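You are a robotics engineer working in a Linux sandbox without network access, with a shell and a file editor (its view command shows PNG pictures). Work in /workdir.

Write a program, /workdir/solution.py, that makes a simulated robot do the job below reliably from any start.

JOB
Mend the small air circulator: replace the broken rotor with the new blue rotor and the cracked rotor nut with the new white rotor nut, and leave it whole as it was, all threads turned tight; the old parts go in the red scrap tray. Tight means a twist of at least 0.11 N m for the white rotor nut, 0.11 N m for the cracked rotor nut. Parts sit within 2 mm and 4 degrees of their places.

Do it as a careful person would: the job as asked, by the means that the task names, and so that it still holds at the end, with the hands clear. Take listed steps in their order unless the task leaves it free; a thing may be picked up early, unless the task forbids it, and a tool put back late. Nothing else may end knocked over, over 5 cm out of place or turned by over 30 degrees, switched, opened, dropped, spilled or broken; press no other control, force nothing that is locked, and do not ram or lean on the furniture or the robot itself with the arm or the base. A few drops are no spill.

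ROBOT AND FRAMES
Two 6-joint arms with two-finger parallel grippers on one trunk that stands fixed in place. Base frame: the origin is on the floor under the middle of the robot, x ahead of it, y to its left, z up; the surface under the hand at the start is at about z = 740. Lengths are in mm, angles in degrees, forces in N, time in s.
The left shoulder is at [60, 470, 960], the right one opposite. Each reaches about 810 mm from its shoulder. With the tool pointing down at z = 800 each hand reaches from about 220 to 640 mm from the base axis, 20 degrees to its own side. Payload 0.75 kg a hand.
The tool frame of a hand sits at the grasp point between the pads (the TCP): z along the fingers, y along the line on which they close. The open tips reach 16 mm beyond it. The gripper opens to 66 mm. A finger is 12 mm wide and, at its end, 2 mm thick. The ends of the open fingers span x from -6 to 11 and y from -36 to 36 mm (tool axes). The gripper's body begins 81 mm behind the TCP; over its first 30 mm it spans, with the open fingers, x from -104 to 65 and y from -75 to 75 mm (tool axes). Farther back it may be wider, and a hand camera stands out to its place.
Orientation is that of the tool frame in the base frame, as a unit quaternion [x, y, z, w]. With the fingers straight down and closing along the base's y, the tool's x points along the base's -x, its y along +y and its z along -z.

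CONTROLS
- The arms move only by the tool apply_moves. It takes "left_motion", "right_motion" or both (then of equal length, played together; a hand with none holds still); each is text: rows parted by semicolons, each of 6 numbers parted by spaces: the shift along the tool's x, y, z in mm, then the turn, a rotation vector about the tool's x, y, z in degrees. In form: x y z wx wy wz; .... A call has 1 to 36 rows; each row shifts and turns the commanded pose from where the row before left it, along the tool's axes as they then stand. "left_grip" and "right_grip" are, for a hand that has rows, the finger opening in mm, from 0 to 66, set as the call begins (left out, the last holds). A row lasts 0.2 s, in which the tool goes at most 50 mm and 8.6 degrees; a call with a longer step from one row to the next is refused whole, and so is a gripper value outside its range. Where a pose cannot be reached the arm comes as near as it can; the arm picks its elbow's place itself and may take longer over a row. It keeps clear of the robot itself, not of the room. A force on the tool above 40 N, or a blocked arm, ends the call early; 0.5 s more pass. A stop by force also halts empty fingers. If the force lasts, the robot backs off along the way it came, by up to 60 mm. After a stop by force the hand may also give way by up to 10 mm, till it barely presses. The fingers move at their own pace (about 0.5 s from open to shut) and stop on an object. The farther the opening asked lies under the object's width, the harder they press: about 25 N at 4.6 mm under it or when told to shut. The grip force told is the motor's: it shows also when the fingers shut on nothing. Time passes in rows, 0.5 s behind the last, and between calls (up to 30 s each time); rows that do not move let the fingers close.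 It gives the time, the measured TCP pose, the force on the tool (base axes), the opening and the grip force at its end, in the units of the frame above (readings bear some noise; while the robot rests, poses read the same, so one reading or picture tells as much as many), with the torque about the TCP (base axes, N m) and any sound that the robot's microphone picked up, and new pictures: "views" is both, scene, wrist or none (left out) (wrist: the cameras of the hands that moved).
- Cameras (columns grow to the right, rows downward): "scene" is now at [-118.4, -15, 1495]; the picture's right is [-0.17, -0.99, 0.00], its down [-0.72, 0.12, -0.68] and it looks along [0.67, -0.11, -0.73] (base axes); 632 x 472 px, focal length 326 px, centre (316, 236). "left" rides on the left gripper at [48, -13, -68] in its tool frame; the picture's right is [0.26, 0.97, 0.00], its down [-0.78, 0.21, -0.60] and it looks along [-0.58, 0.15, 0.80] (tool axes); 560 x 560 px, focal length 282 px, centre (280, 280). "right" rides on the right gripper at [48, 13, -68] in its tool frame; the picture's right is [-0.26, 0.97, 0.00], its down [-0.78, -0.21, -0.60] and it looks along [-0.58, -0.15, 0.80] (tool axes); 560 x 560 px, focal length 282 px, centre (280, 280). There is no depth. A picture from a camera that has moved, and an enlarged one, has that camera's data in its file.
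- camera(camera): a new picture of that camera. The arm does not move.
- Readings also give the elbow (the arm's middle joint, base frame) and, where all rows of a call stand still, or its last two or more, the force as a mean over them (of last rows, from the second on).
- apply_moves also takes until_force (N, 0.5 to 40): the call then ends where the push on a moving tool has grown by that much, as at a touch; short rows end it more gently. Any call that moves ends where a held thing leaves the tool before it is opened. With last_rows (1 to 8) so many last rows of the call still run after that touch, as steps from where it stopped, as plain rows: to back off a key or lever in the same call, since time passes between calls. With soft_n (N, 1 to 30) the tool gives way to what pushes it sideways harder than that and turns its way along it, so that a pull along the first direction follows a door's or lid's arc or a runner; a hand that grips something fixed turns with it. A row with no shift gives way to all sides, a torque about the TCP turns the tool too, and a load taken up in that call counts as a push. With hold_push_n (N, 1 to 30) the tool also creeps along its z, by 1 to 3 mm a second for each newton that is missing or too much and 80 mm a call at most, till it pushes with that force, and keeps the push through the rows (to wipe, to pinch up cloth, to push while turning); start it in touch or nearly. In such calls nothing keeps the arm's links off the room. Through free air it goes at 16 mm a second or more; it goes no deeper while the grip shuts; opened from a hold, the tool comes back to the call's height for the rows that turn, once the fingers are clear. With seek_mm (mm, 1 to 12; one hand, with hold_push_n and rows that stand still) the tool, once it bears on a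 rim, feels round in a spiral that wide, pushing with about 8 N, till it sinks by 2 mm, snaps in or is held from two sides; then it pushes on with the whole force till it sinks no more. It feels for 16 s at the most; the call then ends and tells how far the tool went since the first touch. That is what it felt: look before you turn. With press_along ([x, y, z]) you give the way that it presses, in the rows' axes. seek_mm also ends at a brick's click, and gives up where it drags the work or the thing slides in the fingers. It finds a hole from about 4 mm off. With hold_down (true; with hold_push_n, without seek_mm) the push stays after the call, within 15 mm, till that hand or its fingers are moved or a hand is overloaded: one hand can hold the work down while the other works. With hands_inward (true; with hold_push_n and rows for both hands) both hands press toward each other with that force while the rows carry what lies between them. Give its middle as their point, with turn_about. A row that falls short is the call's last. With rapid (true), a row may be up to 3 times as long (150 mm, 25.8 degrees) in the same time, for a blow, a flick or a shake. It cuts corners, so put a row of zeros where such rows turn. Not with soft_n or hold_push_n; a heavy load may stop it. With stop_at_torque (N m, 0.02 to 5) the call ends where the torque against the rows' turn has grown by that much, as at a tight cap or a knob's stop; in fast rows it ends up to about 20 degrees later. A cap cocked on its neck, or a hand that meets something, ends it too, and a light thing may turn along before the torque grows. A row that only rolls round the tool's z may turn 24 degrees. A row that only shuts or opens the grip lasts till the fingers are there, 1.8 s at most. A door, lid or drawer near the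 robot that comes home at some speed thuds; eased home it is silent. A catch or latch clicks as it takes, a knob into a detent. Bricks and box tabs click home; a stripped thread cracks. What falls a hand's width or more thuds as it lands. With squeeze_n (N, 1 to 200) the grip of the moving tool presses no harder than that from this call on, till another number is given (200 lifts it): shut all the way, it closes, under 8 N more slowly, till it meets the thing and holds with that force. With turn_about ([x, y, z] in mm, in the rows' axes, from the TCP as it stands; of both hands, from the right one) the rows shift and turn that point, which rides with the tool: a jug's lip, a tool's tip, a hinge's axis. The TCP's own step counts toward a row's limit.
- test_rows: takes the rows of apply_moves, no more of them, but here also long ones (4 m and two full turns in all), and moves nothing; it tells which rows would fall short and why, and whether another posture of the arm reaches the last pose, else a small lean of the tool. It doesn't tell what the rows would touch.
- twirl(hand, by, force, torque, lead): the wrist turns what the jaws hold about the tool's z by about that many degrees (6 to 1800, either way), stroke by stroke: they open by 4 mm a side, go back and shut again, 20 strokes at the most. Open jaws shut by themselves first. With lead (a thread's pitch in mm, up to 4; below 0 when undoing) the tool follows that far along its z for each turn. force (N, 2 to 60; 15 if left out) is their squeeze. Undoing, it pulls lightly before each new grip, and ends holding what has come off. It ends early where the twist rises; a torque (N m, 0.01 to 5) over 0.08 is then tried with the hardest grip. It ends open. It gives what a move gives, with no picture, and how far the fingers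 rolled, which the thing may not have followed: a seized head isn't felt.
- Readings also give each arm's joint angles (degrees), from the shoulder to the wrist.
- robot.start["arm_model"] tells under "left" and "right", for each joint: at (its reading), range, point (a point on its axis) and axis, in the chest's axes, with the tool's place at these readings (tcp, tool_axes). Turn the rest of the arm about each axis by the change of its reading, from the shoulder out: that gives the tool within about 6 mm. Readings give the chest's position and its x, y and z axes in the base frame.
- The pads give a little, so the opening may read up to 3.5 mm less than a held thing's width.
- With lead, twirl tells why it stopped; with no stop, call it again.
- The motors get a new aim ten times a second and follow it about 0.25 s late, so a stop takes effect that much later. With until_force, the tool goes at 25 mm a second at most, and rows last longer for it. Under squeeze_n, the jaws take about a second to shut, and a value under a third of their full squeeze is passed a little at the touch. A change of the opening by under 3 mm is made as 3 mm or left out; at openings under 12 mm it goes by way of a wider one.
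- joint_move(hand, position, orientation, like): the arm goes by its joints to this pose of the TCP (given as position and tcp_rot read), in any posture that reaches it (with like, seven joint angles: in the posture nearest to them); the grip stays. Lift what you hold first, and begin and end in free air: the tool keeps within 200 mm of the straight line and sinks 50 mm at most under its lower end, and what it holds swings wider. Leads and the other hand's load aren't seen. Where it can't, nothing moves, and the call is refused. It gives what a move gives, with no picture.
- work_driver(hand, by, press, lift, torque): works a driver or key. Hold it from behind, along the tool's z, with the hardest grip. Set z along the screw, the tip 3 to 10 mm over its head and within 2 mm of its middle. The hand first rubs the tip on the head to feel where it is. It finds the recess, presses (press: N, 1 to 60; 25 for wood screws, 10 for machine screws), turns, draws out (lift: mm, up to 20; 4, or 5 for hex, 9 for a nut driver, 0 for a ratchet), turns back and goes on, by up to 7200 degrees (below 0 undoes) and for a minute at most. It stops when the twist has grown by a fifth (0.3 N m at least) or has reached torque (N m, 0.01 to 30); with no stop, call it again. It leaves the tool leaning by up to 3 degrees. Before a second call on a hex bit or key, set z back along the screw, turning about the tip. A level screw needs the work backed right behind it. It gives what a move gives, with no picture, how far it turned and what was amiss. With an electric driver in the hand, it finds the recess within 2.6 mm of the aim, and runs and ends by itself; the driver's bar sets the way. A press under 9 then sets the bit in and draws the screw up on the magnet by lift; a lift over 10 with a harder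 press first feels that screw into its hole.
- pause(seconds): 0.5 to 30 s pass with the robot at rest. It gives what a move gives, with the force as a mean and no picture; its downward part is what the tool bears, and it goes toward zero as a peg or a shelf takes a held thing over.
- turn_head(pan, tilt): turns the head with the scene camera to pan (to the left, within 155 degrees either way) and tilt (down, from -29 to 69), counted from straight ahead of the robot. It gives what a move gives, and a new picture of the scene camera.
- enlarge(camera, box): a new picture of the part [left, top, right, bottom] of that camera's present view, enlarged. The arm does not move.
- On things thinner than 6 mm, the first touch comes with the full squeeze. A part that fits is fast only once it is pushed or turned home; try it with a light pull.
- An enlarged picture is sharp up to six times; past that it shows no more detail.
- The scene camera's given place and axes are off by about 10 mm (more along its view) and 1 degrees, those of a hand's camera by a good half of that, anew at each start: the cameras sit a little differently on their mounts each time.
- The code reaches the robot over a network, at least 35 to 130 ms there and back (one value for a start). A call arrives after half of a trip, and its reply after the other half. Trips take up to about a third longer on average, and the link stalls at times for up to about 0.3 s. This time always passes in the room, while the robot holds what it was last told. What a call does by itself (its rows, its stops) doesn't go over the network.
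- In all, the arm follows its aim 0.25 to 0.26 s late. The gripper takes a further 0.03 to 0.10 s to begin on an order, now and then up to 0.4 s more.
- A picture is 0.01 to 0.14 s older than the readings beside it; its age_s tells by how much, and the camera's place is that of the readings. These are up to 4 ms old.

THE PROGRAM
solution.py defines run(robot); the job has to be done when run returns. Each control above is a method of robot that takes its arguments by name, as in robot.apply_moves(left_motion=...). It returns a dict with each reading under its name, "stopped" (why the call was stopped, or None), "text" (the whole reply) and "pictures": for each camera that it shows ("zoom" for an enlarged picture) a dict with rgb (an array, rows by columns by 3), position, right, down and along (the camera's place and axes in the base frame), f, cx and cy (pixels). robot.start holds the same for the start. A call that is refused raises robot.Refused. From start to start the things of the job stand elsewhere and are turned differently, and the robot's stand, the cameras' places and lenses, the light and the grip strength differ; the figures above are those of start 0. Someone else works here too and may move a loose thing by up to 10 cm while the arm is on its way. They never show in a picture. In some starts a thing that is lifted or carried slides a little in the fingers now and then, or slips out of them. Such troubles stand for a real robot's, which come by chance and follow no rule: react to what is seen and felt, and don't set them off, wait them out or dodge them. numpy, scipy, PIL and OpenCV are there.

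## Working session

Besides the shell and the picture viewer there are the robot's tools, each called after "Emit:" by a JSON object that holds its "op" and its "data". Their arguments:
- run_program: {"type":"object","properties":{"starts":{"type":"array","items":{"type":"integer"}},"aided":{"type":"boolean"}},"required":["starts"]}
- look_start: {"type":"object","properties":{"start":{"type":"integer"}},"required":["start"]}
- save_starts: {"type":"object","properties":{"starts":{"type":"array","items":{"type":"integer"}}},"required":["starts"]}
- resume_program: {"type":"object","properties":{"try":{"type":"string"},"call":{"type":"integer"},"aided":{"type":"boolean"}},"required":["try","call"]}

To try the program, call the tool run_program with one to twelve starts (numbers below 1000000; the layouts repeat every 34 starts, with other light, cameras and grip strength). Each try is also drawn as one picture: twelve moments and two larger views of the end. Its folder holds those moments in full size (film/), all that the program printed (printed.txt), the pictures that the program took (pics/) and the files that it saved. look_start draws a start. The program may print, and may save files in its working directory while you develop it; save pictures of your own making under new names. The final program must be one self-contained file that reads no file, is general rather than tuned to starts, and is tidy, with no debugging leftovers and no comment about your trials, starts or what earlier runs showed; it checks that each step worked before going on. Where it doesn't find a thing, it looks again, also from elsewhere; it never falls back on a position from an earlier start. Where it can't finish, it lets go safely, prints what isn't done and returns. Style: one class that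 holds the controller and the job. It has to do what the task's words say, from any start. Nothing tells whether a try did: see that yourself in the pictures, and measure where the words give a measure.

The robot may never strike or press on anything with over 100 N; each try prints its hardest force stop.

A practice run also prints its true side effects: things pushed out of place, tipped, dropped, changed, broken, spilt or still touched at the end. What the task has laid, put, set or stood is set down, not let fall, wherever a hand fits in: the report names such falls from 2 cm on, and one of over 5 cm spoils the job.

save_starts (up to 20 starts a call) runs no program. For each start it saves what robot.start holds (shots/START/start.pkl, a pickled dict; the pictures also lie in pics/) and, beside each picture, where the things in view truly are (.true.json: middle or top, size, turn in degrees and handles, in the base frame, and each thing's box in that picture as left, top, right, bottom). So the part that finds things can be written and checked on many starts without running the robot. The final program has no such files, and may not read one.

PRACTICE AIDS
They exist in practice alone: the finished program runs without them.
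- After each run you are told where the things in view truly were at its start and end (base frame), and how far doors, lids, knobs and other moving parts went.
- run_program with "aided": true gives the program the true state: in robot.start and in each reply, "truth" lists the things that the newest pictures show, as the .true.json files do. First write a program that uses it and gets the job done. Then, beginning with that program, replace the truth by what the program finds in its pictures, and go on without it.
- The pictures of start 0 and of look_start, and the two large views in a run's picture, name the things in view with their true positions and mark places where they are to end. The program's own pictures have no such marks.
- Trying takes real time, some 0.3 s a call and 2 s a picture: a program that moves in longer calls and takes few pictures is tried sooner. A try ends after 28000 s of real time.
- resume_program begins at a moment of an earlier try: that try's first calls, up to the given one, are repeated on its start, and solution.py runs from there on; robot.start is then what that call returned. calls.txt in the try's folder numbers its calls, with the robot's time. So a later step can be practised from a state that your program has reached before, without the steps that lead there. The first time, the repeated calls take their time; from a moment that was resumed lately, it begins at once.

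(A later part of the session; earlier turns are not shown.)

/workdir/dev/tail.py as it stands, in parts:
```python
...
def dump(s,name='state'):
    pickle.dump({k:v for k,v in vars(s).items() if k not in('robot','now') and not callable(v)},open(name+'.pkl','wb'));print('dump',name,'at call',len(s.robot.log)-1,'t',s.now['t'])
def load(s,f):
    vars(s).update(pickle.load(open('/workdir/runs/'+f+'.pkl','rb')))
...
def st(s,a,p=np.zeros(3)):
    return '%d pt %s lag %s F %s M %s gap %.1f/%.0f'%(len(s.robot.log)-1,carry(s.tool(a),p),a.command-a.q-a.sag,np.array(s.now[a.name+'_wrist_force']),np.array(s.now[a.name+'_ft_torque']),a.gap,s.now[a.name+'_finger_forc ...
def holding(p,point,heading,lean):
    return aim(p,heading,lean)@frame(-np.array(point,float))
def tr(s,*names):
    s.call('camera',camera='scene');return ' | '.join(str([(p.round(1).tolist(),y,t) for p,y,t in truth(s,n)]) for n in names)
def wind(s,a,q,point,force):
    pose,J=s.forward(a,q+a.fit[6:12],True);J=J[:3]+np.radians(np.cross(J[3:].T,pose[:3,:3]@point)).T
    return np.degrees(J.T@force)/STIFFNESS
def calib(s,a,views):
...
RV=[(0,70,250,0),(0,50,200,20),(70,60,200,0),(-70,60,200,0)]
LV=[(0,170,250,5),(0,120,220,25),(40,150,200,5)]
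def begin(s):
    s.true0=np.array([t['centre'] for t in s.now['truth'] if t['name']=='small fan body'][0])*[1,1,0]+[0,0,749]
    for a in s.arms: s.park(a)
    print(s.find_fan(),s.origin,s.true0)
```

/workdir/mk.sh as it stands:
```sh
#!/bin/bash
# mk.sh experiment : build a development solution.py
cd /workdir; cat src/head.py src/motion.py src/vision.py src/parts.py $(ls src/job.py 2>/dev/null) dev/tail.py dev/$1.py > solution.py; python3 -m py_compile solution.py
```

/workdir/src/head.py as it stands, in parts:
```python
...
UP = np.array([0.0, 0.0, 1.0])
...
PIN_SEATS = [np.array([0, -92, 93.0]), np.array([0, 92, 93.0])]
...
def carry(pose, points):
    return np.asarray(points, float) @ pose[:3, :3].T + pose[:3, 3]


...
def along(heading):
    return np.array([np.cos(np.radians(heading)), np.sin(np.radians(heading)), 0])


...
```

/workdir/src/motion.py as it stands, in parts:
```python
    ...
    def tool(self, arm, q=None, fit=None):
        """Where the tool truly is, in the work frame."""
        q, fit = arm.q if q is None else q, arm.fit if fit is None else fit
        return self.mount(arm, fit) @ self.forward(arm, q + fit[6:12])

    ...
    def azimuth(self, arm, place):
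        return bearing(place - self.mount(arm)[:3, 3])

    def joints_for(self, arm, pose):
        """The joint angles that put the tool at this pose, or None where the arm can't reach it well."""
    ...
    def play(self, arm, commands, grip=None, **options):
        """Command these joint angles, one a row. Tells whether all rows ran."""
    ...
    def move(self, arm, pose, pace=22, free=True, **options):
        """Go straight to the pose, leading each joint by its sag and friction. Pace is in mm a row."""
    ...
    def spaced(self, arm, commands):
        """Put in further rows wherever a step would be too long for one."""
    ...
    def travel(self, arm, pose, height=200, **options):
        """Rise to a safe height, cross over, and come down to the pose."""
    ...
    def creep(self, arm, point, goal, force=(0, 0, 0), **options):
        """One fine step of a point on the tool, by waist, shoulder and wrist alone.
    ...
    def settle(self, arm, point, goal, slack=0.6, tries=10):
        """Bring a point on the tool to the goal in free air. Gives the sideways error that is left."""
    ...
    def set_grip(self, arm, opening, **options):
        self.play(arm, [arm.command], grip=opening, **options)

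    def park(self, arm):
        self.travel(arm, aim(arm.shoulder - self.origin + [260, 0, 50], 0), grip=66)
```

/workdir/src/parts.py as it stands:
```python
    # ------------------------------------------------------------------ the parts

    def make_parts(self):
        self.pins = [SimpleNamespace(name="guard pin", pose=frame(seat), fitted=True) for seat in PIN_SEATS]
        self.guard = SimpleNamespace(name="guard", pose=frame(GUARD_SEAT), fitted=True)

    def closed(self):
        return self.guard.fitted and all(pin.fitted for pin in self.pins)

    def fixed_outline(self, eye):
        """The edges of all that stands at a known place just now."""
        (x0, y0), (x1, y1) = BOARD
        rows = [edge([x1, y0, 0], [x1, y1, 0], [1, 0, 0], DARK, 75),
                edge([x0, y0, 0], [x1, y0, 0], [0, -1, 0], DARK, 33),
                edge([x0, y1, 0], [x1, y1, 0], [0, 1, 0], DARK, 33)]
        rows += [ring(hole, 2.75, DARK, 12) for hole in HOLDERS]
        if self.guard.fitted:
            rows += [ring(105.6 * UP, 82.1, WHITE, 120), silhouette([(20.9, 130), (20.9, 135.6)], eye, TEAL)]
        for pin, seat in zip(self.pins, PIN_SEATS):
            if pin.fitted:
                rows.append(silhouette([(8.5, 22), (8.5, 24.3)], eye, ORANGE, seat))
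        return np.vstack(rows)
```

Emit:
{"op": "run_program", "data": {"starts": [1,6,13,35,69], "aided": true}}

```text
start 1: the program ran to its end; ended at 76 s after 49 calls; force stops 1, the hardest at 45 N; side effects: sf guard is still touched; sf pin1 is still touched; picture: runs/014_start1/film.png
truly, at the start (base frame, mm): blue rotor middle [470.0, 89.0, 763.0], turned -90.0 degrees; front guard middle [420.0, -85.0, 864.0], turned -90.0 degrees; white rotor nut middle [379.0, -235.0, 758.0], turned -95.0 degrees; guard pin middle [420.0, 7.0, 854.0], turned -90.0 degrees; guard pin middle [420.0, -177.0, 854.0], turned -90.0 degrees; broken rotor middle [413.0, -88.0, 835.0], turned -90.0 degrees; cracked rotor nut middle [420.0, -85.0, 858.0], turned -90.0 degrees; red scrap tray top [400.0, 269.0, 753.0], turned -90.0 degrees; fan parts board middle [400.0, -20.0, 750.0], turned -90.0 degrees; small fan body middle [420.0, -85.0, 804.0], turned -90.0 degrees; red scrap tray middle [400.0, 269.0, 760.0], turned -90.0 degrees; small air circulator leaflet middle [699.0, -115.0, 873.0], turned -93.0 degrees
truly, at the end (base frame, mm): blue rotor middle [470.0, 89.0, 763.0], turned -90.0 degrees; front guard middle [421.0, -85.0, 864.0], turned -89.0 degrees; white rotor nut middle [379.0, -235.0, 758.0], turned -95.0 degrees; guard pin middle [419.0, 7.0, 854.0], turned -89.0 degrees; guard pin middle [423.0, -169.0, 870.0], turned -92.0 degrees; broken rotor middle [414.0, -88.0, 835.0], turned -89.0 degrees; cracked rotor nut middle [421.0, -85.0, 858.0], turned -89.0 degrees; red scrap tray top [400.0, 269.0, 753.0], turned -90.0 degrees; small fan body middle [421.0, -85.0, 804.0], turned -89.0 degrees; fan parts board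 middle [400.0, -20.0, 750.0], turned -90.0 degrees; small air circulator leaflet middle [699.0, -115.0, 873.0], turned -93.0 degrees; red scrap tray middle [400.0, 269.0, 760.0], turned -90.0 degrees

start 6: the program ran to its end; ended at 75 s after 48 calls; force stops 1, the hardest at 44 N; side effects: sf pin1 is still touched; picture: runs/014_start6/film.png
truly, at the start (base frame, mm): blue rotor middle [470.0, 89.0, 763.0], turned -90.0 degrees; front guard middle [420.0, -85.0, 864.0], turned -90.0 degrees; white rotor nut middle [457.0, -262.0, 758.0], turned -146.0 degrees; guard pin middle [420.0, 7.0, 854.0], turned -90.0 degrees; guard pin middle [420.0, -177.0, 854.0], turned -90.0 degrees; broken rotor middle [413.0, -88.0, 835.0], turned -90.0 degrees; cracked rotor nut middle [420.0, -85.0, 858.0], turned -90.0 degrees; red scrap tray top [400.0, 269.0, 753.0], turned -90.0 degrees; small fan body middle [420.0, -85.0, 804.0], turned -90.0 degrees; red scrap tray middle [400.0, 269.0, 760.0], turned -90.0 degrees; fan parts board middle [400.0, -20.0, 750.0], turned -90.0 degrees
truly, at the end (base frame, mm): blue rotor middle [470.0, 89.0, 763.0], turned -90.0 degrees; front guard middle [421.0, -84.0, 864.0], turned -89.0 degrees; white rotor nut middle [457.0, -262.0, 758.0], turned -145.0 degrees; guard pin middle [420.0, 7.0, 854.0], turned -89.0 degrees; guard pin middle [424.0, -173.0, 867.0], turned -89.0 degrees; broken rotor middle [414.0, -88.0, 835.0], turned -89.0 degrees; cracked rotor nut middle [421.0, -85.0, 858.0], turned -89.0 degrees; red scrap tray top [400.0, 269.0, 753.0], turned -90.0 degrees; small fan body middle [421.0, -85.0, 804.0], turned -89.0 degrees; fan parts board middle [400.0, -20.0, 750.0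], turned -90.0 degrees; small air circulator leaflet middle [730.0, -83.0, 873.0], turned -86.0 degrees; red scrap tray middle [400.0, 269.0, 760.0], turned -90.0 degrees

start 13: the program ran to its end; ended at 79 s after 49 calls; force stops 1, the hardest at 44 N; side effects: sf pin1 is still touched; picture: runs/014_start13/film.png
truly, at the start (base frame, mm): blue rotor middle [470.0, 89.0, 763.0], turned -90.0 degrees; front guard middle [420.0, -85.0, 864.0], turned -90.0 degrees; white rotor nut middle [326.0, -254.0, 758.0], turned 68.0 degrees; guard pin middle [420.0, 7.0, 854.0], turned -90.0 degrees; guard pin middle [420.0, -177.0, 854.0], turned -90.0 degrees; broken rotor middle [413.0, -88.0, 835.0], turned -90.0 degrees; cracked rotor nut middle [420.0, -85.0, 858.0], turned -90.0 degrees; red scrap tray top [400.0, 269.0, 753.0], turned -90.0 degrees; fan parts board middle [400.0, -20.0, 750.0], turned -90.0 degrees; small fan body middle [420.0, -85.0, 804.0], turned -90.0 degrees; red scrap tray middle [400.0, 269.0, 760.0], turned -90.0 degrees; small air circulator leaflet middle [713.0, -31.0, 873.0], turned -91.0 degrees
truly, at the end (base frame, mm): blue rotor middle [470.0, 89.0, 763.0], turned -90.0 degrees; front guard middle [422.0, -85.0, 864.0], turned -88.0 degrees; white rotor nut middle [326.0, -254.0, 758.0], turned 68.0 degrees; guard pin middle [419.0, 7.0, 854.0], turned -89.0 degrees; guard pin middle [429.0, -177.0, 872.0], turned -88.0 degrees; broken rotor middle [414.0, -88.0, 835.0], turned -89.0 degrees; cracked rotor nut middle [421.0, -85.0, 858.0], turned -88.0 degrees; red scrap tray top [400.0, 269.0, 753.0], turned -90.0 degrees; small fan body middle [421.0, -85.0, 804.0], turned -89.0 degrees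; fan parts board middle [400.0, -20.0, 750.0], turned -90.0 degrees; small air circulator leaflet middle [713.0, -31.0, 873.0], turned -91.0 degrees; red scrap tray middle [400.0, 269.0, 760.0], turned -90.0 degrees

start 35: the program ran to its end; ended at 75 s after 43 calls; force stops 0; side effects: sf guard is still touched; sf pin1 is still touched; picture: runs/014_start35/film.png
truly, at the start (base frame, mm): blue rotor middle [470.0, 89.0, 763.0], turned -90.0 degrees; front guard middle [420.0, -85.0, 864.0], turned -90.0 degrees; white rotor nut middle [379.0, -235.0, 758.0], turned -95.0 degrees; guard pin middle [420.0, 7.0, 854.0], turned -90.0 degrees; guard pin middle [420.0, -177.0, 854.0], turned -90.0 degrees; broken rotor middle [413.0, -88.0, 835.0], turned -90.0 degrees; cracked rotor nut middle [420.0, -85.0, 858.0], turned -90.0 degrees; red scrap tray top [400.0, 269.0, 753.0], turned -90.0 degrees; fan parts board middle [400.0, -20.0, 750.0], turned -90.0 degrees; red scrap tray middle [400.0, 269.0, 760.0], turned -90.0 degrees; small fan body middle [420.0, -85.0, 804.0], turned -90.0 degrees; small air circulator leaflet middle [699.0, -115.0, 873.0], turned -93.0 degrees
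truly, at the end (base frame, mm): blue rotor middle [470.0, 89.0, 763.0], turned -90.0 degrees; front guard middle [420.0, -85.0, 864.0], turned -90.0 degrees; white rotor nut middle [379.0, -235.0, 758.0], turned -95.0 degrees; guard pin middle [420.0, 7.0, 854.0], turned -90.0 degrees; guard pin middle [424.0, -177.0, 868.0], turned -89.0 degrees; broken rotor middle [413.0, -88.0, 835.0], turned -90.0 degrees; cracked rotor nut middle [420.0, -85.0, 858.0], turned -90.0 degrees; red scrap tray top [400.0, 269.0, 753.0], turned -90.0 degrees; small fan body middle [420.0, -85.0, 804.0], turned -90.0 degrees; fan parts board middle [400.0, -20.0, 750.0], turned -90.0 degrees; small air circulator leaflet middle [699.0, -115.0, 873.0], turned -93.0 degrees; red scrap tray middle [400.0, 269.0, 760.0], turned -90.0 degrees

start 69: the program ran to its end; ended at 79 s after 49 calls; force stops 1, the hardest at 45 N; side effects: sf guard is still touched; sf pin1 is still touched; picture: runs/014_start69/film.png
truly, at the start (base frame, mm): blue rotor middle [470.0, 89.0, 763.0], turned -90.0 degrees; front guard middle [420.0, -85.0, 864.0], turned -90.0 degrees; white rotor nut middle [379.0, -235.0, 758.0], turned -95.0 degrees; guard pin middle [420.0, 7.0, 854.0], turned -90.0 degrees; guard pin middle [420.0, -177.0, 854.0], turned -90.0 degrees; broken rotor middle [413.0, -88.0, 835.0], turned -90.0 degrees; cracked rotor nut middle [420.0, -85.0, 858.0], turned -90.0 degrees; red scrap tray top [400.0, 269.0, 753.0], turned -90.0 degrees; small fan body middle [420.0, -85.0, 804.0], turned -90.0 degrees; fan parts board middle [400.0, -20.0, 750.0], turned -90.0 degrees; red scrap tray middle [400.0, 269.0, 760.0], turned -90.0 degrees
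truly, at the end (base frame, mm): blue rotor middle [470.0, 89.0, 763.0], turned -90.0 degrees; front guard middle [420.0, -85.0, 864.0], turned -90.0 degrees; white rotor nut middle [379.0, -235.0, 758.0], turned -95.0 degrees; guard pin middle [420.0, 7.0, 854.0], turned -90.0 degrees; guard pin middle [426.0, -175.0, 872.0], turned -89.0 degrees; broken rotor middle [413.0, -88.0, 835.0], turned -90.0 degrees; cracked rotor nut middle [420.0, -85.0, 858.0], turned -90.0 degrees; red scrap tray top [400.0, 269.0, 753.0], turned -90.0 degrees; small fan body middle [420.0, -85.0, 804.0], turned -90.0 degrees; fan parts board middle [400.0, -20.0, 750.0], turned -90.0 degrees; small air circulator leaflet middle [699.0, -115.0, 873.0], turned -93.0 degrees; red scrap tray middle [400.0, 269.0, 760.0], turned -90.0 degrees
```

```bash
cd /workdir && for d in runs/014*; do echo $d; cat $d/out.txt | sed 's/  */ /g; s/lag .* F/F/; s/M .*gap/gap/' | tail -n +6; done
```

```text
runs/014_start1
dump cal at call 22 t 45.1
27 pt [ -3.5 4.98 140.83] F [-1.7 3.1 14.2] gap 0.0/24
 STOP 28 apply_moves stopped in row 2 (left hand): the force on the tool passed its limit at 45 N (the readings are from after the stop); the commanded pose is now the measured one
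28 pt [ -6.52 7.98 141.39] F [-1.7 0.6 2.5] gap 0.0/0
42 pt [ -1.14 -91.88 115.73] F [1.1 0.5 0.2] gap 15.5/33
dump g at call 42 t 70.8
2 43 pt [ -1.03 -91.88 115.71] F [ 0.1 0. -0.6] gap 15.5/33
4 44 pt [ -0.79 -92. 115.85] F [ 0.2 -1.1 0.4] gap 15.5/33
6 45 pt [ -0.58 -92.05 115.79] F [ 0.6 -0.8 -1.6] gap 15.5/33
8 46 pt [ -0.34 -91.9 116.41] F [-1.1 -3.2 -2.3] gap 15.5/33
10 47 pt [ 1.06 -92.02 120.01] F [ 0.5 -0.4 -1.8] gap 15.5/33
12 48 pt [ 1.23 -84.45 130.3 ] F [-0.2 0.1 -3.1] gap 15.5/33
[([-1.0, 92.0, 105.0], -89.0, 0), ([3.0, -84.0, 121.0], -92.0, 4)] | [([1.0, 0.0, 55.0], -89.0, 0)]
real time 115 cpu 1
runs/014_start13
dump cal at call 22 t 46.3
27 pt [ -2.19 5.65 140.05] F [ 0.1 3. 13.1] gap 0.0/26
28 pt [ -5.06 9.23 139.23] F [ 1.5 0.9 38.7] gap 0.0/25
42 pt [ -2.17 -92.1 115.39] F [0.5 1.3 0. ] gap 15.5/33
dump g at call 42 t 73.6
2 43 pt [ -2.17 -92.1 115.39] F [-2.1 -1.4 -2.3] gap 15.5/33
 STOP 44 apply_moves stopped in row 1 (left hand): the force on the tool passed its limit at 44 N (the readings are from after the stop); the commanded pose is now the measured one
4 44 pt [ -2.47 -92.1 115.59] F [-0.9 -0.9 4. ] gap 15.5/33
6 45 pt [ -0.29 -91.95 115.72] F [ 0.6 1.5 -5.2] gap 15.5/33
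8 46 pt [ 1.16 -91.73 116.04] F [ 1.8 3.3 -7.4] gap 15.5/33
10 47 pt [ 3.21 -91.95 122.69] F [-1.9 -1. -4.2] gap 15.5/33
12 48 pt [ 6.69 -92.02 132.79] F [ 0.6 -0.3 -2. ] gap 15.5/33
[([-1.0, 92.0, 105.0], -89.0, 0), ([9.0, -92.0, 123.0], -88.0, 1)] | [([1.0, 0.0, 55.0], -89.0, 0)]
real time 107 cpu 2
runs/014_start35
dump cal at call 22 t 47.0
27 pt [ -2.5 5.02 140.27] F [-1.9 3.6 13.5] gap 0.0/24
28 pt [ -4.51 7.73 139.39] F [-1.4 0.9 36.4] gap 0.0/25
37 pt [ -0.71 -92.04 116.17] F [0.6 1.9 0.4] gap 15.4/33
dump g at call 37 t 70.5
2 38 pt [ -0.69 -92.32 116.09] F [ 2.5 2.7 -3.3] gap 15.4/33
4 39 pt [ -0.69 -92.31 116.19] F [ 1. 0.8 -4.8] gap 15.4/33
6 40 pt [ -0.59 -92.31 116.19] F [ 0.2 3.2 -6.7] gap 15.4/33
8 41 pt [ 0.7 -92.07 120.68] F [-1.2 0.8 -3. ] gap 15.4/33
10 42 pt [ 4.08 -92.35 130.27] F [ 0.5 0.4 -2.8] gap 15.4/33
[([0.0, 92.0, 105.0], -90.0, 0), ([4.0, -92.0, 119.0], -89.0, 5)] | [([0.0, 0.0, 55.0], -90.0, 0)]
real time 91 cpu 1
runs/014_start6
dump cal at call 22 t 45.4
27 pt [ -2.95 4.96 141.41] F [-0.8 1.3 14. ] gap 0.0/26
 STOP 28 apply_moves stopped in row 2 (left hand): the force on the tool passed its limit at 44 N (the readings are from after the stop); the commanded pose is now the measured one
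28 pt [ -5.46 7.51 142.11] F [ 2.8 -1.8 0.5] gap 0.0/0
42 pt [ -1.43 -91.47 114.77] F [3.6 2.1 0. ] gap 15.4/33
dump g at call 42 t 70.8
2 43 pt [ -1.24 -91.56 114.81] F [1.2 1.2 0.2] gap 15.4/33
4 44 pt [ -1.14 -91.59 114.85] F [-0.1 0.7 -1.3] gap 15.4/33
6 45 pt [ -0.78 -91.46 114.92] F [ 0.3 -0.5 -4.4] gap 15.4/33
8 46 pt [ 0.96 -91.22 118.92] F [ 1.8 0. -3.1] gap 15.4/33
10 47 pt [ 1.86 -88.49 126.99] F [ 0.2 0.7 -1.4] gap 15.4/33
[([0.0, 92.0, 105.0], -89.0, 0), ([4.0, -88.0, 118.0], -89.0, 2)] | [([1.0, 0.0, 55.0], -89.0, 0)]
real time 101 cpu 2
runs/014_start69
dump cal at call 22 t 46.7
27 pt [ -2.69 5.19 140.48] F [-3.4 3.3 13.7] gap 0.0/23
 STOP 28 apply_moves stopped in row 2 (left hand): the force on the tool passed its limit at 45 N (the readings are from after the stop); the commanded pose is now the measured one
28 pt [ -6.38 8.87 140.91] F [-1.1 0.3 2.7] gap 0.0/0
42 pt [ -1.84 -92.15 115.48] F [ 1.2 1.3 -0.5] gap 15.4/31
dump g at call 42 t 74.0
2 43 pt [ -1.84 -92.15 115.68] F [-1.1 -1. -1.1] gap 15.4/31
4 44 pt [ -1.65 -92.03 116.78] F [0.1 0.4 1.3] gap 15.4/31
6 45 pt [ -1.35 -92.22 116.88] F [-0.4 0.1 -1.4] gap 15.4/31
8 46 pt [ -0.5 -92.23 119.23] F [-0.6 -0.5 -3.2] gap 15.4/31
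10 47 pt [ 1.39 -91.76 123.14] F [-1.5 -0.2 -3.5] gap 15.4/31
12 48 pt [ 4.68 -90.82 133.11] F [ 0.6 -0.1 -2.2] gap 15.4/31
[([0.0, 92.0, 105.0], -90.0, 0), ([6.0, -90.0, 123.0], -89.0, 4)] | [([0.0, 0.0, 55.0], -90.0, 0)]
real time 115 cpu 1
```

```bash
cd /workdir && python3 - <<'EOF'
import pickle
L=pickle.load(open('runs/014_start35/log.pkl','rb'))
for n,k,r,t in L[-7:]: print(n,[(x['centre']) for x in r.get('truth',[]) if x['name']=='guard pin'])
EOF
cat > dev/x5.py <<'EOF'
def main(s):
    begin(s);a=s.right
    calib(s,a,RV);dump(s,'cal')
    P=PIN_SEATS[0]+23.7*UP;G=np.array([2,0,9.5]);hd,lean=0,10
    s.travel(a,holding(P+14*UP,G,hd,lean),height=170,grip=28)
    s.move(a,holding(P,G,hd,lean));s.settle(a,G,P,.8,4)
    s.set_grip(a,0);print(st(s,a,G));dump(s,'g')
    if a.gap>19: return
    for z in (0,1.5,3,4.5,6,7.5,9,11,13,16,19,22,26,30):
        s.move(a,holding(P+z*UP,G,hd,lean),free=False) if 0 else None
    q0=a.q.copy();c0=a.command.copy();w=wind(s,a,q0,G,UP)
    for f in range(1,26):
        p=carry(s.tool(a),G);q=s.joints_for(a,holding(P*[1,1,0]+p[2]*UP,G,hd,lean))
        s.play(a,s.spaced(a,[q+a.sag+w*f+[0,-.55,0,0,0,0]]))
        p=carry(s.tool(a),G);print('R',f,round(p[2]-P[2],1),s.now['right_wrist_force'][2])
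        if p[2]>P[2]+16: break
    print('T',tr(s,'guard pin','small fan body'))
EOF
./mk.sh x5
```

```text
apply_moves [[420.0, 7.0, 854.0], [420.0, -177.0, 854.0]]
apply_moves [[420.0, 7.0, 854.0], [420.0, -177.0, 854.0]]
apply_moves [[420.0, 7.0, 854.0], [420.0, -177.0, 854.0]]
apply_moves [[420.0, 7.0, 854.0], [420.0, -177.0, 854.0]]
apply_moves [[420.0, 7.0, 854.0], [421.0, -177.0, 859.0]]
apply_moves [[420.0, 7.0, 854.0], [424.0, -177.0, 868.0]]
camera [[420.0, 7.0, 854.0], [424.0, -177.0, 868.0]]
```

Emit:
{"op": "run_program", "data": {"starts": [34,68,2,4,5,8,9,10,12,32], "aided": true}}

```text
start 34: the program ran to its end; ended at 46 s after 32 calls; force stops 0; side effects: sf pin1 is still touched; picture: runs/015_start34/film.png
truly, at the start (base frame, mm): blue rotor middle [520.0, -61.0, 763.0], turned -90.0 degrees; front guard middle [470.0, -235.0, 864.0], turned -90.0 degrees; white rotor nut middle [326.0, -233.0, 758.0], turned 18.0 degrees; guard pin middle [470.0, -143.0, 854.0], turned -90.0 degrees; guard pin middle [470.0, -327.0, 854.0], turned -90.0 degrees; broken rotor middle [463.0, -238.0, 835.0], turned -90.0 degrees; red scrap tray top [450.0, 119.0, 753.0], turned -90.0 degrees; red scrap tray middle [450.0, 119.0, 760.0], turned -90.0 degrees; small fan body middle [470.0, -235.0, 804.0], turned -90.0 degrees; fan parts board middle [450.0, -170.0, 750.0], turned -90.0 degrees
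truly, at the end (base frame, mm): blue rotor middle [520.0, -61.0, 763.0], turned -90.0 degrees; front guard middle [471.0, -235.0, 864.0], turned -89.0 degrees; white rotor nut middle [326.0, -233.0, 758.0], turned 18.0 degrees; guard pin middle [470.0, -143.0, 854.0], turned -89.0 degrees; guard pin middle [476.0, -328.0, 879.0], turned -90.0 degrees; broken rotor middle [464.0, -239.0, 835.0], turned -89.0 degrees; cracked rotor nut middle [471.0, -235.0, 858.0], turned -89.0 degrees; red scrap tray top [450.0, 119.0, 753.0], turned -90.0 degrees; small fan body middle [471.0, -235.0, 804.0], turned -89.0 degrees; fan parts board middle [450.0, -170.0, 750.0], turned -90.0 degrees; small air circulator leaflet middle [754.0, -249.0, 873.0], turned -91.0 degrees

start 68: the program ran to its end; ended at 52 s after 36 calls; force stops 0; side effects: sf pin1 is still touched; picture: runs/015_start68/film.png
truly, at the start (base frame, mm): blue rotor middle [520.0, -61.0, 763.0], turned -90.0 degrees; front guard middle [470.0, -235.0, 864.0], turned -90.0 degrees; white rotor nut middle [326.0, -233.0, 758.0], turned 18.0 degrees; guard pin middle [470.0, -327.0, 854.0], turned -90.0 degrees; broken rotor middle [463.0, -238.0, 835.0], turned -90.0 degrees; cracked rotor nut middle [470.0, -235.0, 858.0], turned -90.0 degrees; red scrap tray top [450.0, 119.0, 753.0], turned -90.0 degrees; small fan body middle [470.0, -235.0, 804.0], turned -90.0 degrees; red scrap tray middle [450.0, 119.0, 760.0], turned -90.0 degrees; fan parts board middle [450.0, -170.0, 750.0], turned -90.0 degrees
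truly, at the end (base frame, mm): blue rotor middle [520.0, -61.0, 763.0], turned -90.0 degrees; front guard middle [471.0, -231.0, 872.0], turned -88.0 degrees; white rotor nut middle [326.0, -233.0, 758.0], turned 18.0 degrees; guard pin middle [467.0, -141.0, 849.0], turned -88.0 degrees; guard pin middle [475.0, -323.0, 875.0], turned -89.0 degrees; broken rotor middle [464.0, -239.0, 843.0], turned -88.0 degrees; cracked rotor nut middle [471.0, -232.0, 866.0], turned -88.0 degrees; red scrap tray top [450.0, 119.0, 753.0], turned -90.0 degrees; small fan body middle [472.0, -239.0, 812.0], turned -88.0 degrees; fan parts board middle [450.0, -170.0, 750.0], turned -90.0 degrees; small air circulator leaflet middle [754.0, -249.0, 873.0], turned -91.0 degrees

start 2: the program ran to its end; ended at 47 s after 34 calls; force stops 0; side effects: sf pin1 is still touched; picture: runs/015_start2/film.png
truly, at the start (base frame, mm): blue rotor middle [520.0, -11.0, 763.0], turned -90.0 degrees; front guard middle [470.0, -185.0, 864.0], turned -90.0 degrees; white rotor nut middle [290.0, -371.0, 758.0], turned 149.0 degrees; guard pin middle [470.0, -93.0, 854.0], turned -90.0 degrees; guard pin middle [470.0, -277.0, 854.0], turned -90.0 degrees; broken rotor middle [463.0, -188.0, 835.0], turned -90.0 degrees; cracked rotor nut middle [470.0, -185.0, 858.0], turned -90.0 degrees; red scrap tray top [450.0, 169.0, 753.0], turned -90.0 degrees; red scrap tray middle [450.0, 169.0, 760.0], turned -90.0 degrees; small fan body middle [470.0, -185.0, 804.0], turned -90.0 degrees; fan parts board middle [450.0, -120.0, 750.0], turned -90.0 degrees; small air circulator leaflet middle [743.0, -48.0, 873.0], turned -94.0 degrees
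truly, at the end (base frame, mm): blue rotor middle [520.0, -11.0, 763.0], turned -90.0 degrees; front guard middle [471.0, -185.0, 864.0], turned -89.0 degrees; white rotor nut middle [290.0, -371.0, 758.0], turned 149.0 degrees; guard pin middle [470.0, -93.0, 854.0], turned -89.0 degrees; guard pin middle [477.0, -277.0, 880.0], turned -90.0 degrees; broken rotor middle [463.0, -188.0, 835.0], turned -90.0 degrees; cracked rotor nut middle [471.0, -185.0, 858.0], turned -89.0 degrees; red scrap tray top [450.0, 169.0, 753.0], turned -90.0 degrees; small fan body middle [471.0, -185.0, 804.0], turned -89.0 degrees; fan parts board middle [450.0, -120.0, 750.0], turned -90.0 degrees; small air circulator leaflet middle [743.0, -48.0, 873.0], turned -94.0 degrees; red scrap tray middle [450.0, 169.0, 760.0], turned -90.0 degrees

start 4: the program ran to its end; ended at 53 s after 38 calls; force stops 0; side effects: sf pin1 is still touched; picture: runs/015_start4/film.png
truly, at the start (base frame, mm): blue rotor middle [570.0, -61.0, 763.0], turned -90.0 degrees; front guard middle [520.0, -235.0, 864.0], turned -90.0 degrees; white rotor nut middle [428.0, -437.0, 758.0], turned -89.0 degrees; guard pin middle [520.0, -327.0, 854.0], turned -90.0 degrees; broken rotor middle [513.0, -238.0, 835.0], turned -90.0 degrees; cracked rotor nut middle [520.0, -235.0, 858.0], turned -90.0 degrees; red scrap tray top [500.0, 119.0, 753.0], turned -90.0 degrees; red scrap tray middle [500.0, 119.0, 760.0], turned -90.0 degrees; small fan body middle [520.0, -235.0, 804.0], turned -90.0 degrees; fan parts board middle [500.0, -170.0, 750.0], turned -90.0 degrees
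truly, at the end (base frame, mm): blue rotor middle [570.0, -61.0, 763.0], turned -90.0 degrees; front guard middle [519.0, -231.0, 871.0], turned -88.0 degrees; white rotor nut middle [428.0, -437.0, 758.0], turned -89.0 degrees; guard pin middle [516.0, -141.0, 849.0], turned -88.0 degrees; guard pin middle [523.0, -323.0, 875.0], turned -88.0 degrees; broken rotor middle [513.0, -238.0, 843.0], turned -88.0 degrees; cracked rotor nut middle [519.0, -231.0, 866.0], turned -88.0 degrees; red scrap tray top [500.0, 119.0, 753.0], turned -90.0 degrees; small fan body middle [521.0, -239.0, 812.0], turned -88.0 degrees; fan parts board middle [500.0, -170.0, 750.0], turned -90.0 degrees; small air circulator leaflet middle [807.0, -190.0, 873.0], turned -86.0 degrees

start 5: the program ran to its end; ended at 54 s after 38 calls; force stops 0; side effects: sf pin1 is still touched; picture: runs/015_start5/film.png
truly, at the start (base frame, mm): blue rotor middle [520.0, 39.0, 763.0], turned -90.0 degrees; front guard middle [470.0, -135.0, 864.0], turned -90.0 degrees; white rotor nut middle [303.0, -200.0, 758.0], turned 144.0 degrees; guard pin middle [470.0, -43.0, 854.0], turned -90.0 degrees; guard pin middle [470.0, -227.0, 854.0], turned -90.0 degrees; broken rotor middle [463.0, -138.0, 835.0], turned -90.0 degrees; cracked rotor nut middle [470.0, -135.0, 858.0], turned -90.0 degrees; red scrap tray top [450.0, 219.0, 753.0], turned -90.0 degrees; small fan body middle [470.0, -135.0, 804.0], turned -90.0 degrees; red scrap tray middle [450.0, 219.0, 760.0], turned -90.0 degrees; fan parts board middle [450.0, -70.0, 750.0], turned -90.0 degrees
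truly, at the end (base frame, mm): blue rotor middle [520.0, 39.0, 763.0], turned -90.0 degrees; front guard middle [472.0, -135.0, 864.0], turned -88.0 degrees; white rotor nut middle [303.0, -200.0, 758.0], turned 144.0 degrees; guard pin middle [469.0, -43.0, 854.0], turned -89.0 degrees; guard pin middle [479.0, -226.0, 873.0], turned -88.0 degrees; broken rotor middle [465.0, -139.0, 835.0], turned -89.0 degrees; cracked rotor nut middle [472.0, -135.0, 858.0], turned -89.0 degrees; red scrap tray top [450.0, 219.0, 753.0], turned -90.0 degrees; small fan body middle [472.0, -135.0, 804.0], turned -89.0 degrees; fan parts board middle [450.0, -70.0, 750.0], turned -90.0 degrees; small air circulator leaflet middle [751.0, -91.0, 873.0], turned -91.0 degrees; red scrap tray middle [450.0, 219.0, 760.0], turned -90.0 degrees

start 8: the program ran to its end; ended at 53 s after 37 calls; force stops 0; side effects: sf pin1 is still touched; picture: runs/015_start8/film.png
truly, at the start (base frame, mm): blue rotor middle [520.0, 39.0, 763.0], turned -90.0 degrees; front guard middle [470.0, -135.0, 864.0], turned -90.0 degrees; white rotor nut middle [382.0, 6.0, 758.0], turned 24.0 degrees; guard pin middle [470.0, -227.0, 854.0], turned -90.0 degrees; broken rotor middle [463.0, -138.0, 835.0], turned -90.0 degrees; cracked rotor nut middle [470.0, -135.0, 858.0], turned -90.0 degrees; red scrap tray top [450.0, 219.0, 753.0], turned -90.0 degrees; red scrap tray middle [450.0, 219.0, 760.0], turned -90.0 degrees; fan parts board middle [450.0, -70.0, 750.0], turned -90.0 degrees; small fan body middle [470.0, -135.0, 804.0], turned -90.0 degrees
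truly, at the end (base frame, mm): blue rotor middle [520.0, 39.0, 763.0], turned -90.0 degrees; front guard middle [473.0, -138.0, 864.0], turned -88.0 degrees; white rotor nut middle [382.0, 6.0, 758.0], turned 24.0 degrees; guard pin middle [469.0, -46.0, 854.0], turned -88.0 degrees; guard pin middle [480.0, -226.0, 877.0], turned -89.0 degrees; broken rotor middle [465.0, -141.0, 835.0], turned -88.0 degrees; cracked rotor nut middle [472.0, -138.0, 858.0], turned -88.0 degrees; red scrap tray top [450.0, 219.0, 753.0], turned -90.0 degrees; small fan body middle [472.0, -138.0, 804.0], turned -88.0 degrees; fan parts board middle [450.0, -70.0, 750.0], turned -90.0 degrees; small air circulator leaflet middle [731.0, -146.0, 873.0], turned -91.0 degrees; red scrap tray middle [450.0, 219.0, 760.0], turned -90.0 degrees

start 9: the program ran to its end; ended at 48 s after 35 calls; force stops 0; side effects: sf pin1 is still touched; picture: runs/015_start9/film.png
truly, at the start (base frame, mm): blue rotor middle [470.0, -11.0, 763.0], turned -90.0 degrees; front guard middle [420.0, -185.0, 864.0], turned -90.0 degrees; white rotor nut middle [427.0, -346.0, 758.0], turned 66.0 degrees; guard pin middle [420.0, -93.0, 854.0], turned -90.0 degrees; guard pin middle [420.0, -277.0, 854.0], turned -90.0 degrees; broken rotor middle [413.0, -188.0, 835.0], turned -90.0 degrees; red scrap tray top [400.0, 169.0, 753.0], turned -90.0 degrees; small fan body middle [420.0, -185.0, 804.0], turned -90.0 degrees; fan parts board middle [400.0, -120.0, 750.0], turned -90.0 degrees; red scrap tray middle [400.0, 169.0, 760.0], turned -90.0 degrees; small air circulator leaflet middle [708.0, -196.0, 873.0], turned -97.0 degrees
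truly, at the end (base frame, mm): blue rotor middle [470.0, -11.0, 763.0], turned -90.0 degrees; front guard middle [421.0, -185.0, 864.0], turned -90.0 degrees; white rotor nut middle [427.0, -346.0, 758.0], turned 66.0 degrees; guard pin middle [420.0, -93.0, 854.0], turned -90.0 degrees; guard pin middle [426.0, -275.0, 877.0], turned -89.0 degrees; broken rotor middle [413.0, -188.0, 835.0], turned -90.0 degrees; cracked rotor nut middle [420.0, -185.0, 858.0], turned -90.0 degrees; red scrap tray top [400.0, 169.0, 753.0], turned -90.0 degrees; small fan body middle [420.0, -185.0, 804.0], turned -90.0 degrees; fan parts board middle [400.0, -120.0, 750.0], turned -90.0 degrees; small air circulator leaflet middle [708.0, -196.0, 873.0], turned -97.0 degrees; red scrap tray middle [400.0, 169.0, 760.0], turned -90.0 degrees

start 10: the program ran to its end; ended at 46 s after 32 calls; force stops 0; side effects: sf pin1 is still touched; picture: runs/015_start10/film.png
truly, at the start (base frame, mm): blue rotor middle [520.0, 39.0, 763.0], turned -90.0 degrees; front guard middle [470.0, -135.0, 864.0], turned -90.0 degrees; white rotor nut middle [317.0, -222.0, 758.0], turned 149.0 degrees; guard pin middle [470.0, -227.0, 854.0], turned -90.0 degrees; broken rotor middle [463.0, -138.0, 835.0], turned -90.0 degrees; cracked rotor nut middle [470.0, -135.0, 858.0], turned -90.0 degrees; red scrap tray top [450.0, 219.0, 753.0], turned -90.0 degrees; small fan body middle [470.0, -135.0, 804.0], turned -90.0 degrees; red scrap tray middle [450.0, 219.0, 760.0], turned -90.0 degrees; fan parts board middle [450.0, -70.0, 750.0], turned -90.0 degrees
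truly, at the end (base frame, mm): blue rotor middle [520.0, 39.0, 763.0], turned -90.0 degrees; front guard middle [471.0, -135.0, 864.0], turned -89.0 degrees; white rotor nut middle [317.0, -222.0, 758.0], turned 149.0 degrees; guard pin middle [469.0, -43.0, 854.0], turned -89.0 degrees; guard pin middle [477.0, -225.0, 881.0], turned -89.0 degrees; broken rotor middle [464.0, -139.0, 835.0], turned -89.0 degrees; cracked rotor nut middle [471.0, -135.0, 858.0], turned -89.0 degrees; red scrap tray top [450.0, 219.0, 753.0], turned -90.0 degrees; small fan body middle [471.0, -135.0, 804.0], turned -89.0 degrees; fan parts board middle [450.0, -70.0, 750.0], turned -90.0 degrees; small air circulator leaflet middle [770.0, -103.0, 873.0], turned -97.0 degrees; red scrap tray middle [450.0, 219.0, 760.0], turned -90.0 degrees

start 12: the program ran to its end; ended at 47 s after 34 calls; force stops 0; side effects: sf pin1 is still touched; picture: runs/015_start12/film.png
truly, at the start (base frame, mm): blue rotor middle [570.0, -61.0, 763.0], turned -90.0 degrees; front guard middle [520.0, -235.0, 864.0], turned -90.0 degrees; white rotor nut middle [499.0, -397.0, 758.0], turned -98.0 degrees; guard pin middle [520.0, -143.0, 854.0], turned -90.0 degrees; guard pin middle [520.0, -327.0, 854.0], turned -90.0 degrees; broken rotor middle [513.0, -238.0, 835.0], turned -90.0 degrees; cracked rotor nut middle [520.0, -235.0, 858.0], turned -90.0 degrees; red scrap tray top [500.0, 119.0, 753.0], turned -90.0 degrees; red scrap tray middle [500.0, 119.0, 760.0], turned -90.0 degrees; fan parts board middle [500.0, -170.0, 750.0], turned -90.0 degrees; small fan body middle [520.0, -235.0, 804.0], turned -90.0 degrees
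truly, at the end (base frame, mm): blue rotor middle [570.0, -61.0, 763.0], turned -90.0 degrees; front guard middle [522.0, -236.0, 864.0], turned -88.0 degrees; white rotor nut middle [499.0, -397.0, 758.0], turned -98.0 degrees; guard pin middle [519.0, -143.0, 854.0], turned -88.0 degrees; guard pin middle [531.0, -324.0, 879.0], turned -89.0 degrees; broken rotor middle [515.0, -239.0, 835.0], turned -88.0 degrees; cracked rotor nut middle [522.0, -235.0, 858.0], turned -88.0 degrees; red scrap tray top [500.0, 119.0, 753.0], turned -90.0 degrees; small fan body middle [522.0, -235.0, 804.0], turned -88.0 degrees; fan parts board middle [500.0, -170.0, 750.0], turned -90.0 degrees; small air circulator leaflet middle [797.0, -272.0, 873.0], turned -95.0 degrees

start 32: the program ran to its end; ended at 49 s after 33 calls; force stops 0; side effects: sf pin1 is still touched; picture: runs/015_start32/film.png
truly, at the start (base frame, mm): blue rotor middle [520.0, 39.0, 763.0], turned -90.0 degrees; front guard middle [470.0, -135.0, 864.0], turned -90.0 degrees; white rotor nut middle [292.0, -256.0, 758.0], turned 9.0 degrees; guard pin middle [470.0, -227.0, 854.0], turned -90.0 degrees; broken rotor middle [463.0, -138.0, 835.0], turned -90.0 degrees; cracked rotor nut middle [470.0, -135.0, 858.0], turned -90.0 degrees; red scrap tray top [450.0, 219.0, 753.0], turned -90.0 degrees; red scrap tray middle [450.0, 219.0, 760.0], turned -90.0 degrees; fan parts board middle [450.0, -70.0, 750.0], turned -90.0 degrees; small fan body middle [470.0, -135.0, 804.0], turned -90.0 degrees
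truly, at the end (base frame, mm): blue rotor middle [520.0, 39.0, 763.0], turned -90.0 degrees; front guard middle [471.0, -135.0, 864.0], turned -90.0 degrees; white rotor nut middle [292.0, -256.0, 758.0], turned 9.0 degrees; guard pin middle [470.0, -43.0, 854.0], turned -90.0 degrees; guard pin middle [475.0, -225.0, 877.0], turned -89.0 degrees; broken rotor middle [463.0, -139.0, 835.0], turned -90.0 degrees; cracked rotor nut middle [470.0, -135.0, 858.0], turned -90.0 degrees; red scrap tray top [450.0, 219.0, 753.0], turned -90.0 degrees; small fan body middle [470.0, -135.0, 804.0], turned -90.0 degrees; fan parts board middle [450.0, -70.0, 750.0], turned -90.0 degrees; small air circulator leaflet middle [773.0, -97.0, 873.0], turned -88.0 degrees; red scrap tray middle [450.0, 219.0, 760.0], turned -90.0 degrees
```

```bash
cd /workdir; for d in runs/015*; do echo $d; grep -E '^(fing|0 \(|Trace|.*Error|STOP)' $d/out.txt | cut -c1-150| sed 's/  */ /g'; grep '^R' $d/out.txt | awk '{printf "%s:%s/%s ",$2,$3,$4}'; echo; grep '^T' $d/out.txt; done
```

```text
runs/015_start10
fingers (107, 0.96, 8.0, False) [-3.09 -3.77 0.94 0.21 1.57 0.38]
0 (291, 0.88, 3.7, True) 1 (217, 0.79, 1.9, True) 2 (230, 0.77, 3.4, True) 3 (228, 0.79, 1.0, True) [ -3.32 -2.24 0.77 0.39 0.72 -0.2 0.69 
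1:0.6/-4.0 2:0.6/-5.0 3:0.7/-6.9 4:1.4/-5.1 5:1.4/-5.6 6:1.5/-7.1 7:2.3/-8.1 8:2.9/-8.4 9:3.3/-8.2 10:4.1/-8.9 11:15.1/-1.8 12:27.1/-3.0 
T [([-1.0, 92.0, 105.0], -89.0, 0), ([7.0, -90.0, 132.0], -89.0, 1)] | [([1.0, 0.0, 55.0], -89.0, 0)]
runs/015_start12
fingers (108, 0.96, 6.5, False) [ 0.58 -3.98 2.74 0.65 1.29 0.17]
0 (247, 0.88, 1.1, True) 1 (195, 0.75, 3.5, True) 2 (254, 0.79, 4.6, True) 3 (236, 0.82, 2.5, True) [ 1.06 -1.86 3.02 0.2 0.17 -0.58 0.08 -0.19 
1:-0.4/-5.1 2:-0.4/-4.2 3:0.2/-6.8 4:0.3/-5.9 5:0.3/-6.7 6:0.6/-5.7 7:0.6/-6.9 8:0.6/-8.0 9:1.5/-8.1 10:2.3/-8.5 11:3.9/-8.9 12:5.3/-9.1 13:7.6/-10.2 14:23.4/-2.2 
T [([-1.0, 92.0, 105.0], -88.0, 0), ([11.0, -89.0, 130.0], -89.0, 4)] | [([2.0, 0.0, 55.0], -88.0, 0)]
runs/015_start2
fingers (110, 0.98, 5.2, False) [-3.54 -4.25 -4.58 0.13 1.09 0.34]
0 (279, 0.91, 2.1, True) 1 (201, 0.77, 1.5, True) 2 (241, 0.79, 4.8, True) 3 (226, 0.8, 3.4, True) [ -3.83 -2.55 -4.87 0.34 0.16 -0.25 0.1 
1:0.4/-4.7 2:0.4/-4.4 3:0.4/-4.8 4:0.4/-6.8 5:0.4/-7.4 6:0.4/-7.5 7:0.4/-7.1 8:0.8/-8.4 9:0.8/-8.8 10:1.7/-8.6 11:2.2/-9.4 12:13.2/-3.2 13:25.8/-2.9 
T [([0.0, 92.0, 105.0], -89.0, 0), ([7.0, -92.0, 131.0], -90.0, 1)] | [([1.0, 0.0, 55.0], -89.0, 0)]
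runs/015_start32
fingers (105, 0.94, 5.3, False) [ 5.81 -7.14 -3.71 0.65 0.65 0.19]
0 (255, 0.79, 2.4, True) 1 (193, 0.68, 4.0, True) 2 (192, 0.67, 2.6, True) 3 (210, 0.7, 4.2, True) [ 7.26 -5.92 -3.04 -0.25 0.23 -0.12 0.28 
1:-0.5/-4.0 2:-0.5/-4.6 3:0.1/-5.8 4:2.3/-2.8 5:2.4/-2.6 6:3.4/-4.2 7:7.7/-3.7 8:14.4/-2.4 9:22.0/-3.3 
T [([0.0, 92.0, 105.0], -90.0, 0), ([5.0, -90.0, 128.0], -89.0, 3)] | [([0.0, 0.0, 55.0], -90.0, 0)]
runs/015_start34
fingers (111, 0.99, 9.4, False) [ 0.24 -2.93 2.1 0.59 1.7 0.3 ]
0 (243, 0.9, 0.3, True) 1 (202, 0.77, 3.4, True) 2 (254, 0.79, 4.9, True) 3 (243, 0.83, 4.1, True) [ 0.48 -0.8 2.35 0.24 0.67 -0.35 -0.17 -0.19 -0
1:-0.8/-2.0 2:-0.7/-4.3 3:-0.7/-5.5 4:-0.5/-5.4 5:-0.3/-5.7 6:-0.4/-6.0 7:-0.1/-7.7 8:0.4/-7.1 9:0.9/-8.3 10:2.4/-9.5 11:13.3/-2.0 12:24.2/-3.7 
T [([0.0, 92.0, 105.0], -89.0, 0), ([6.0, -93.0, 130.0], -90.0, 2)] | [([1.0, 0.0, 55.0], -89.0, 0)]
runs/015_start4
fingers (111, 0.99, 9.4, False) [-2.13 -3.13 -6.41 0.17 1.61 0.48]
0 (247, 0.88, 1.5, True) 1 (199, 0.78, 1.8, True) 2 (257, 0.81, 3.3, True) 3 (229, 0.81, 3.6, True) [-2.08 -1. -6.35 0.01 0.66 -0.12 0.13 -0.43 
1:-0.1/-1.3 2:-0.0/-4.5 3:-0.0/-4.1 4:-0.0/-5.8 5:0.2/-4.2 6:0.1/-6.9 7:0.1/-7.7 8:0.3/-8.1 9:0.3/-9.4 10:1.3/-8.7 11:1.4/-9.4 12:3.3/-10.0 13:4.6/-10.6 14:5.6/-10.6 15:7.5/-10.8 16:10.8/-10.4 17:15.6/-10.7 18:21.1/-11.4 
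T [([-4.0, 94.0, 100.0], -88.0, 8), ([3.0, -88.0, 126.0], -89.0, 7)] | [([1.0, -4.0, 63.0], -88.0, 8)]
runs/015_start5
fingers (108, 0.96, 5.3, False) [-2.88 -9.93 2.39 0.4 0.47 0.59]
0 (275, 0.86, 0.7, True) 1 (225, 0.78, 1.4, True) 2 (222, 0.77, 3.2, True) 3 (241, 0.82, 3.4, True) [ -3.2 -10.61 2.02 0.82 0.46 0.53 -0.74 
1:-1.4/0.8 2:-1.3/-2.1 3:-1.3/-3.7 4:-1.3/-4.3 5:-1.0/-4.7 6:-0.8/-4.5 7:-0.8/-5.2 8:-0.8/-6.7 9:-0.5/-6.0 10:0.7/-8.7 11:2.0/-9.2 12:2.1/-9.4 13:3.4/-9.7 14:17.8/-3.3 
T [([-1.0, 92.0, 105.0], -89.0, 0), ([9.0, -91.0, 124.0], -88.0, 3)] | [([2.0, 0.0, 55.0], -89.0, 0)]
runs/015_start68
fingers (102, 0.91, 9.2, False) [ 2.58 -3.29 0.82 0.7 1.62 0.18]
0 (243, 0.9, 0.8, True) 1 (201, 0.77, 5.3, True) 2 (248, 0.78, 6.6, True) 3 (248, 0.83, 2.5, True) [ 3.82 -0.93 1.38 -0.07 0.61 -0.45 -0.07 -0.06 0
1:-0.9/-5.5 2:0.0/-5.1 3:0.4/-7.3 4:0.8/-6.4 5:0.8/-7.0 6:0.8/-6.9 7:1.7/-9.0 8:1.8/-9.4 9:2.5/-9.2 10:3.3/-9.6 11:3.6/-10.3 12:4.8/-11.6 13:9.0/-9.8 14:11.9/-11.1 15:15.8/-11.5 16:20.4/-11.9 
T [([-3.0, 94.0, 100.0], -88.0, 8), ([5.0, -88.0, 126.0], -89.0, 7)] | [([2.0, -4.0, 63.0], -88.0, 8)]
runs/015_start8
fingers (105, 0.94, 2.9, False) [-0.57 -3.47 -4.69 0.47 0.65 0.19]
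0 (272, 0.88, 0.6, True) 1 (204, 0.78, 2.9, True) 2 (235, 0.78, 5.5, True) 3 (239, 0.79, 0.5, True) [ -0.56 -1.64 -4.7 0.39 -0.37 -0.48 -0.6 
1:0.3/-1.7 2:0.5/-3.4 3:0.5/-4.9 4:0.5/-6.0 5:0.5/-6.1 6:0.6/-7.2 7:1.4/-6.0 8:1.6/-8.0 9:2.9/-7.7 10:3.0/-10.2 11:3.8/-10.2 12:4.3/-10.1 13:5.7/-11.0 14:7.5/-11.3 15:23.3/-2.4 
T [([-1.0, 89.0, 105.0], -88.0, 0), ([10.0, -91.0, 128.0], -89.0, 5)] | [([2.0, -3.0, 55.0], -88.0, 0)]
runs/015_start9
fingers (108, 0.96, 9.8, False) [-9.75 -3.26 2.92 -0.73 1.22 0.67]
0 (265, 0.88, 1.5, True) 1 (193, 0.77, 5.3, True) 2 (247, 0.79, 5.9, True) 3 (214, 0.79, 1.5, True) [-10.71 -1.24 2.61 -0.19 0.13 -0.1 -0.34 
1:-0.8/-0.3 2:-0.8/-2.3 3:0.1/-2.8 4:0.3/-2.5 5:0.5/-2.8 6:0.6/-3.0 7:1.8/-3.6 8:4.1/-4.4 9:7.4/-3.0 10:13.8/-3.0 11:21.8/-3.4 
T [([0.0, 92.0, 105.0], -90.0, 0), ([6.0, -90.0, 128.0], -89.0, 2)] | [([0.0, 0.0, 55.0], -90.0, 0)]
```

```bash
cd /workdir && cat > dev/x4.py <<'EOF'
def main(s):
    begin(s);a=s.right;b=s.left
    calib(s,a,RV);s.park(a);calib(s,b,LV);dump(s,'cal')
    az=s.azimuth(b,np.zeros(3));H=np.array([0,0,136.])-4*along(az);tip=np.array([11,0,16.])
    s.travel(b,holding(H+25*UP,tip,az,48),height=230,grip=0);s.move(b,holding(H+2*UP,tip,az,48))
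    for f in (6,15,22): s.creep(b,tip,carry(s.tool(b),tip)*[0,0,1]+H*[1,1,0]-.3*UP,force=-f*UP);print(st(s,b,tip))
    P=PIN_SEATS[0]+23.7*UP;G=np.array([2,0,9.5]);hd,lean=0,10
    s.travel(a,holding(P+14*UP,G,hd,lean),height=170,grip=28)
    s.move(a,holding(P,G,hd,lean));s.settle(a,G,P,.8,4)
    s.set_grip(a,0);print(st(s,a,G));dump(s,'g')
    if a.gap>19: return
    w=wind(s,a,a.q,G,UP)
    for f in range(1,32):
        p=carry(s.tool(a),G);q=s.joints_for(a,holding(P*[1,1,0]+p[2]*UP,G,hd,lean))
        s.play(a,s.spaced(a,[q+a.sag+w*f+[0,-.55,0,0,0,0]]))
        p=carry(s.tool(a),G);print('R',f,round(p[2]-P[2],1),s.now['right_wrist_force'][2],s.now['left_wrist_force'][2])
        if p[2]>P[2]+10: break
    print('T',tr(s,'guard pin','small fan body'))
EOF
./mk.sh x4
```

```text
(no output)
```

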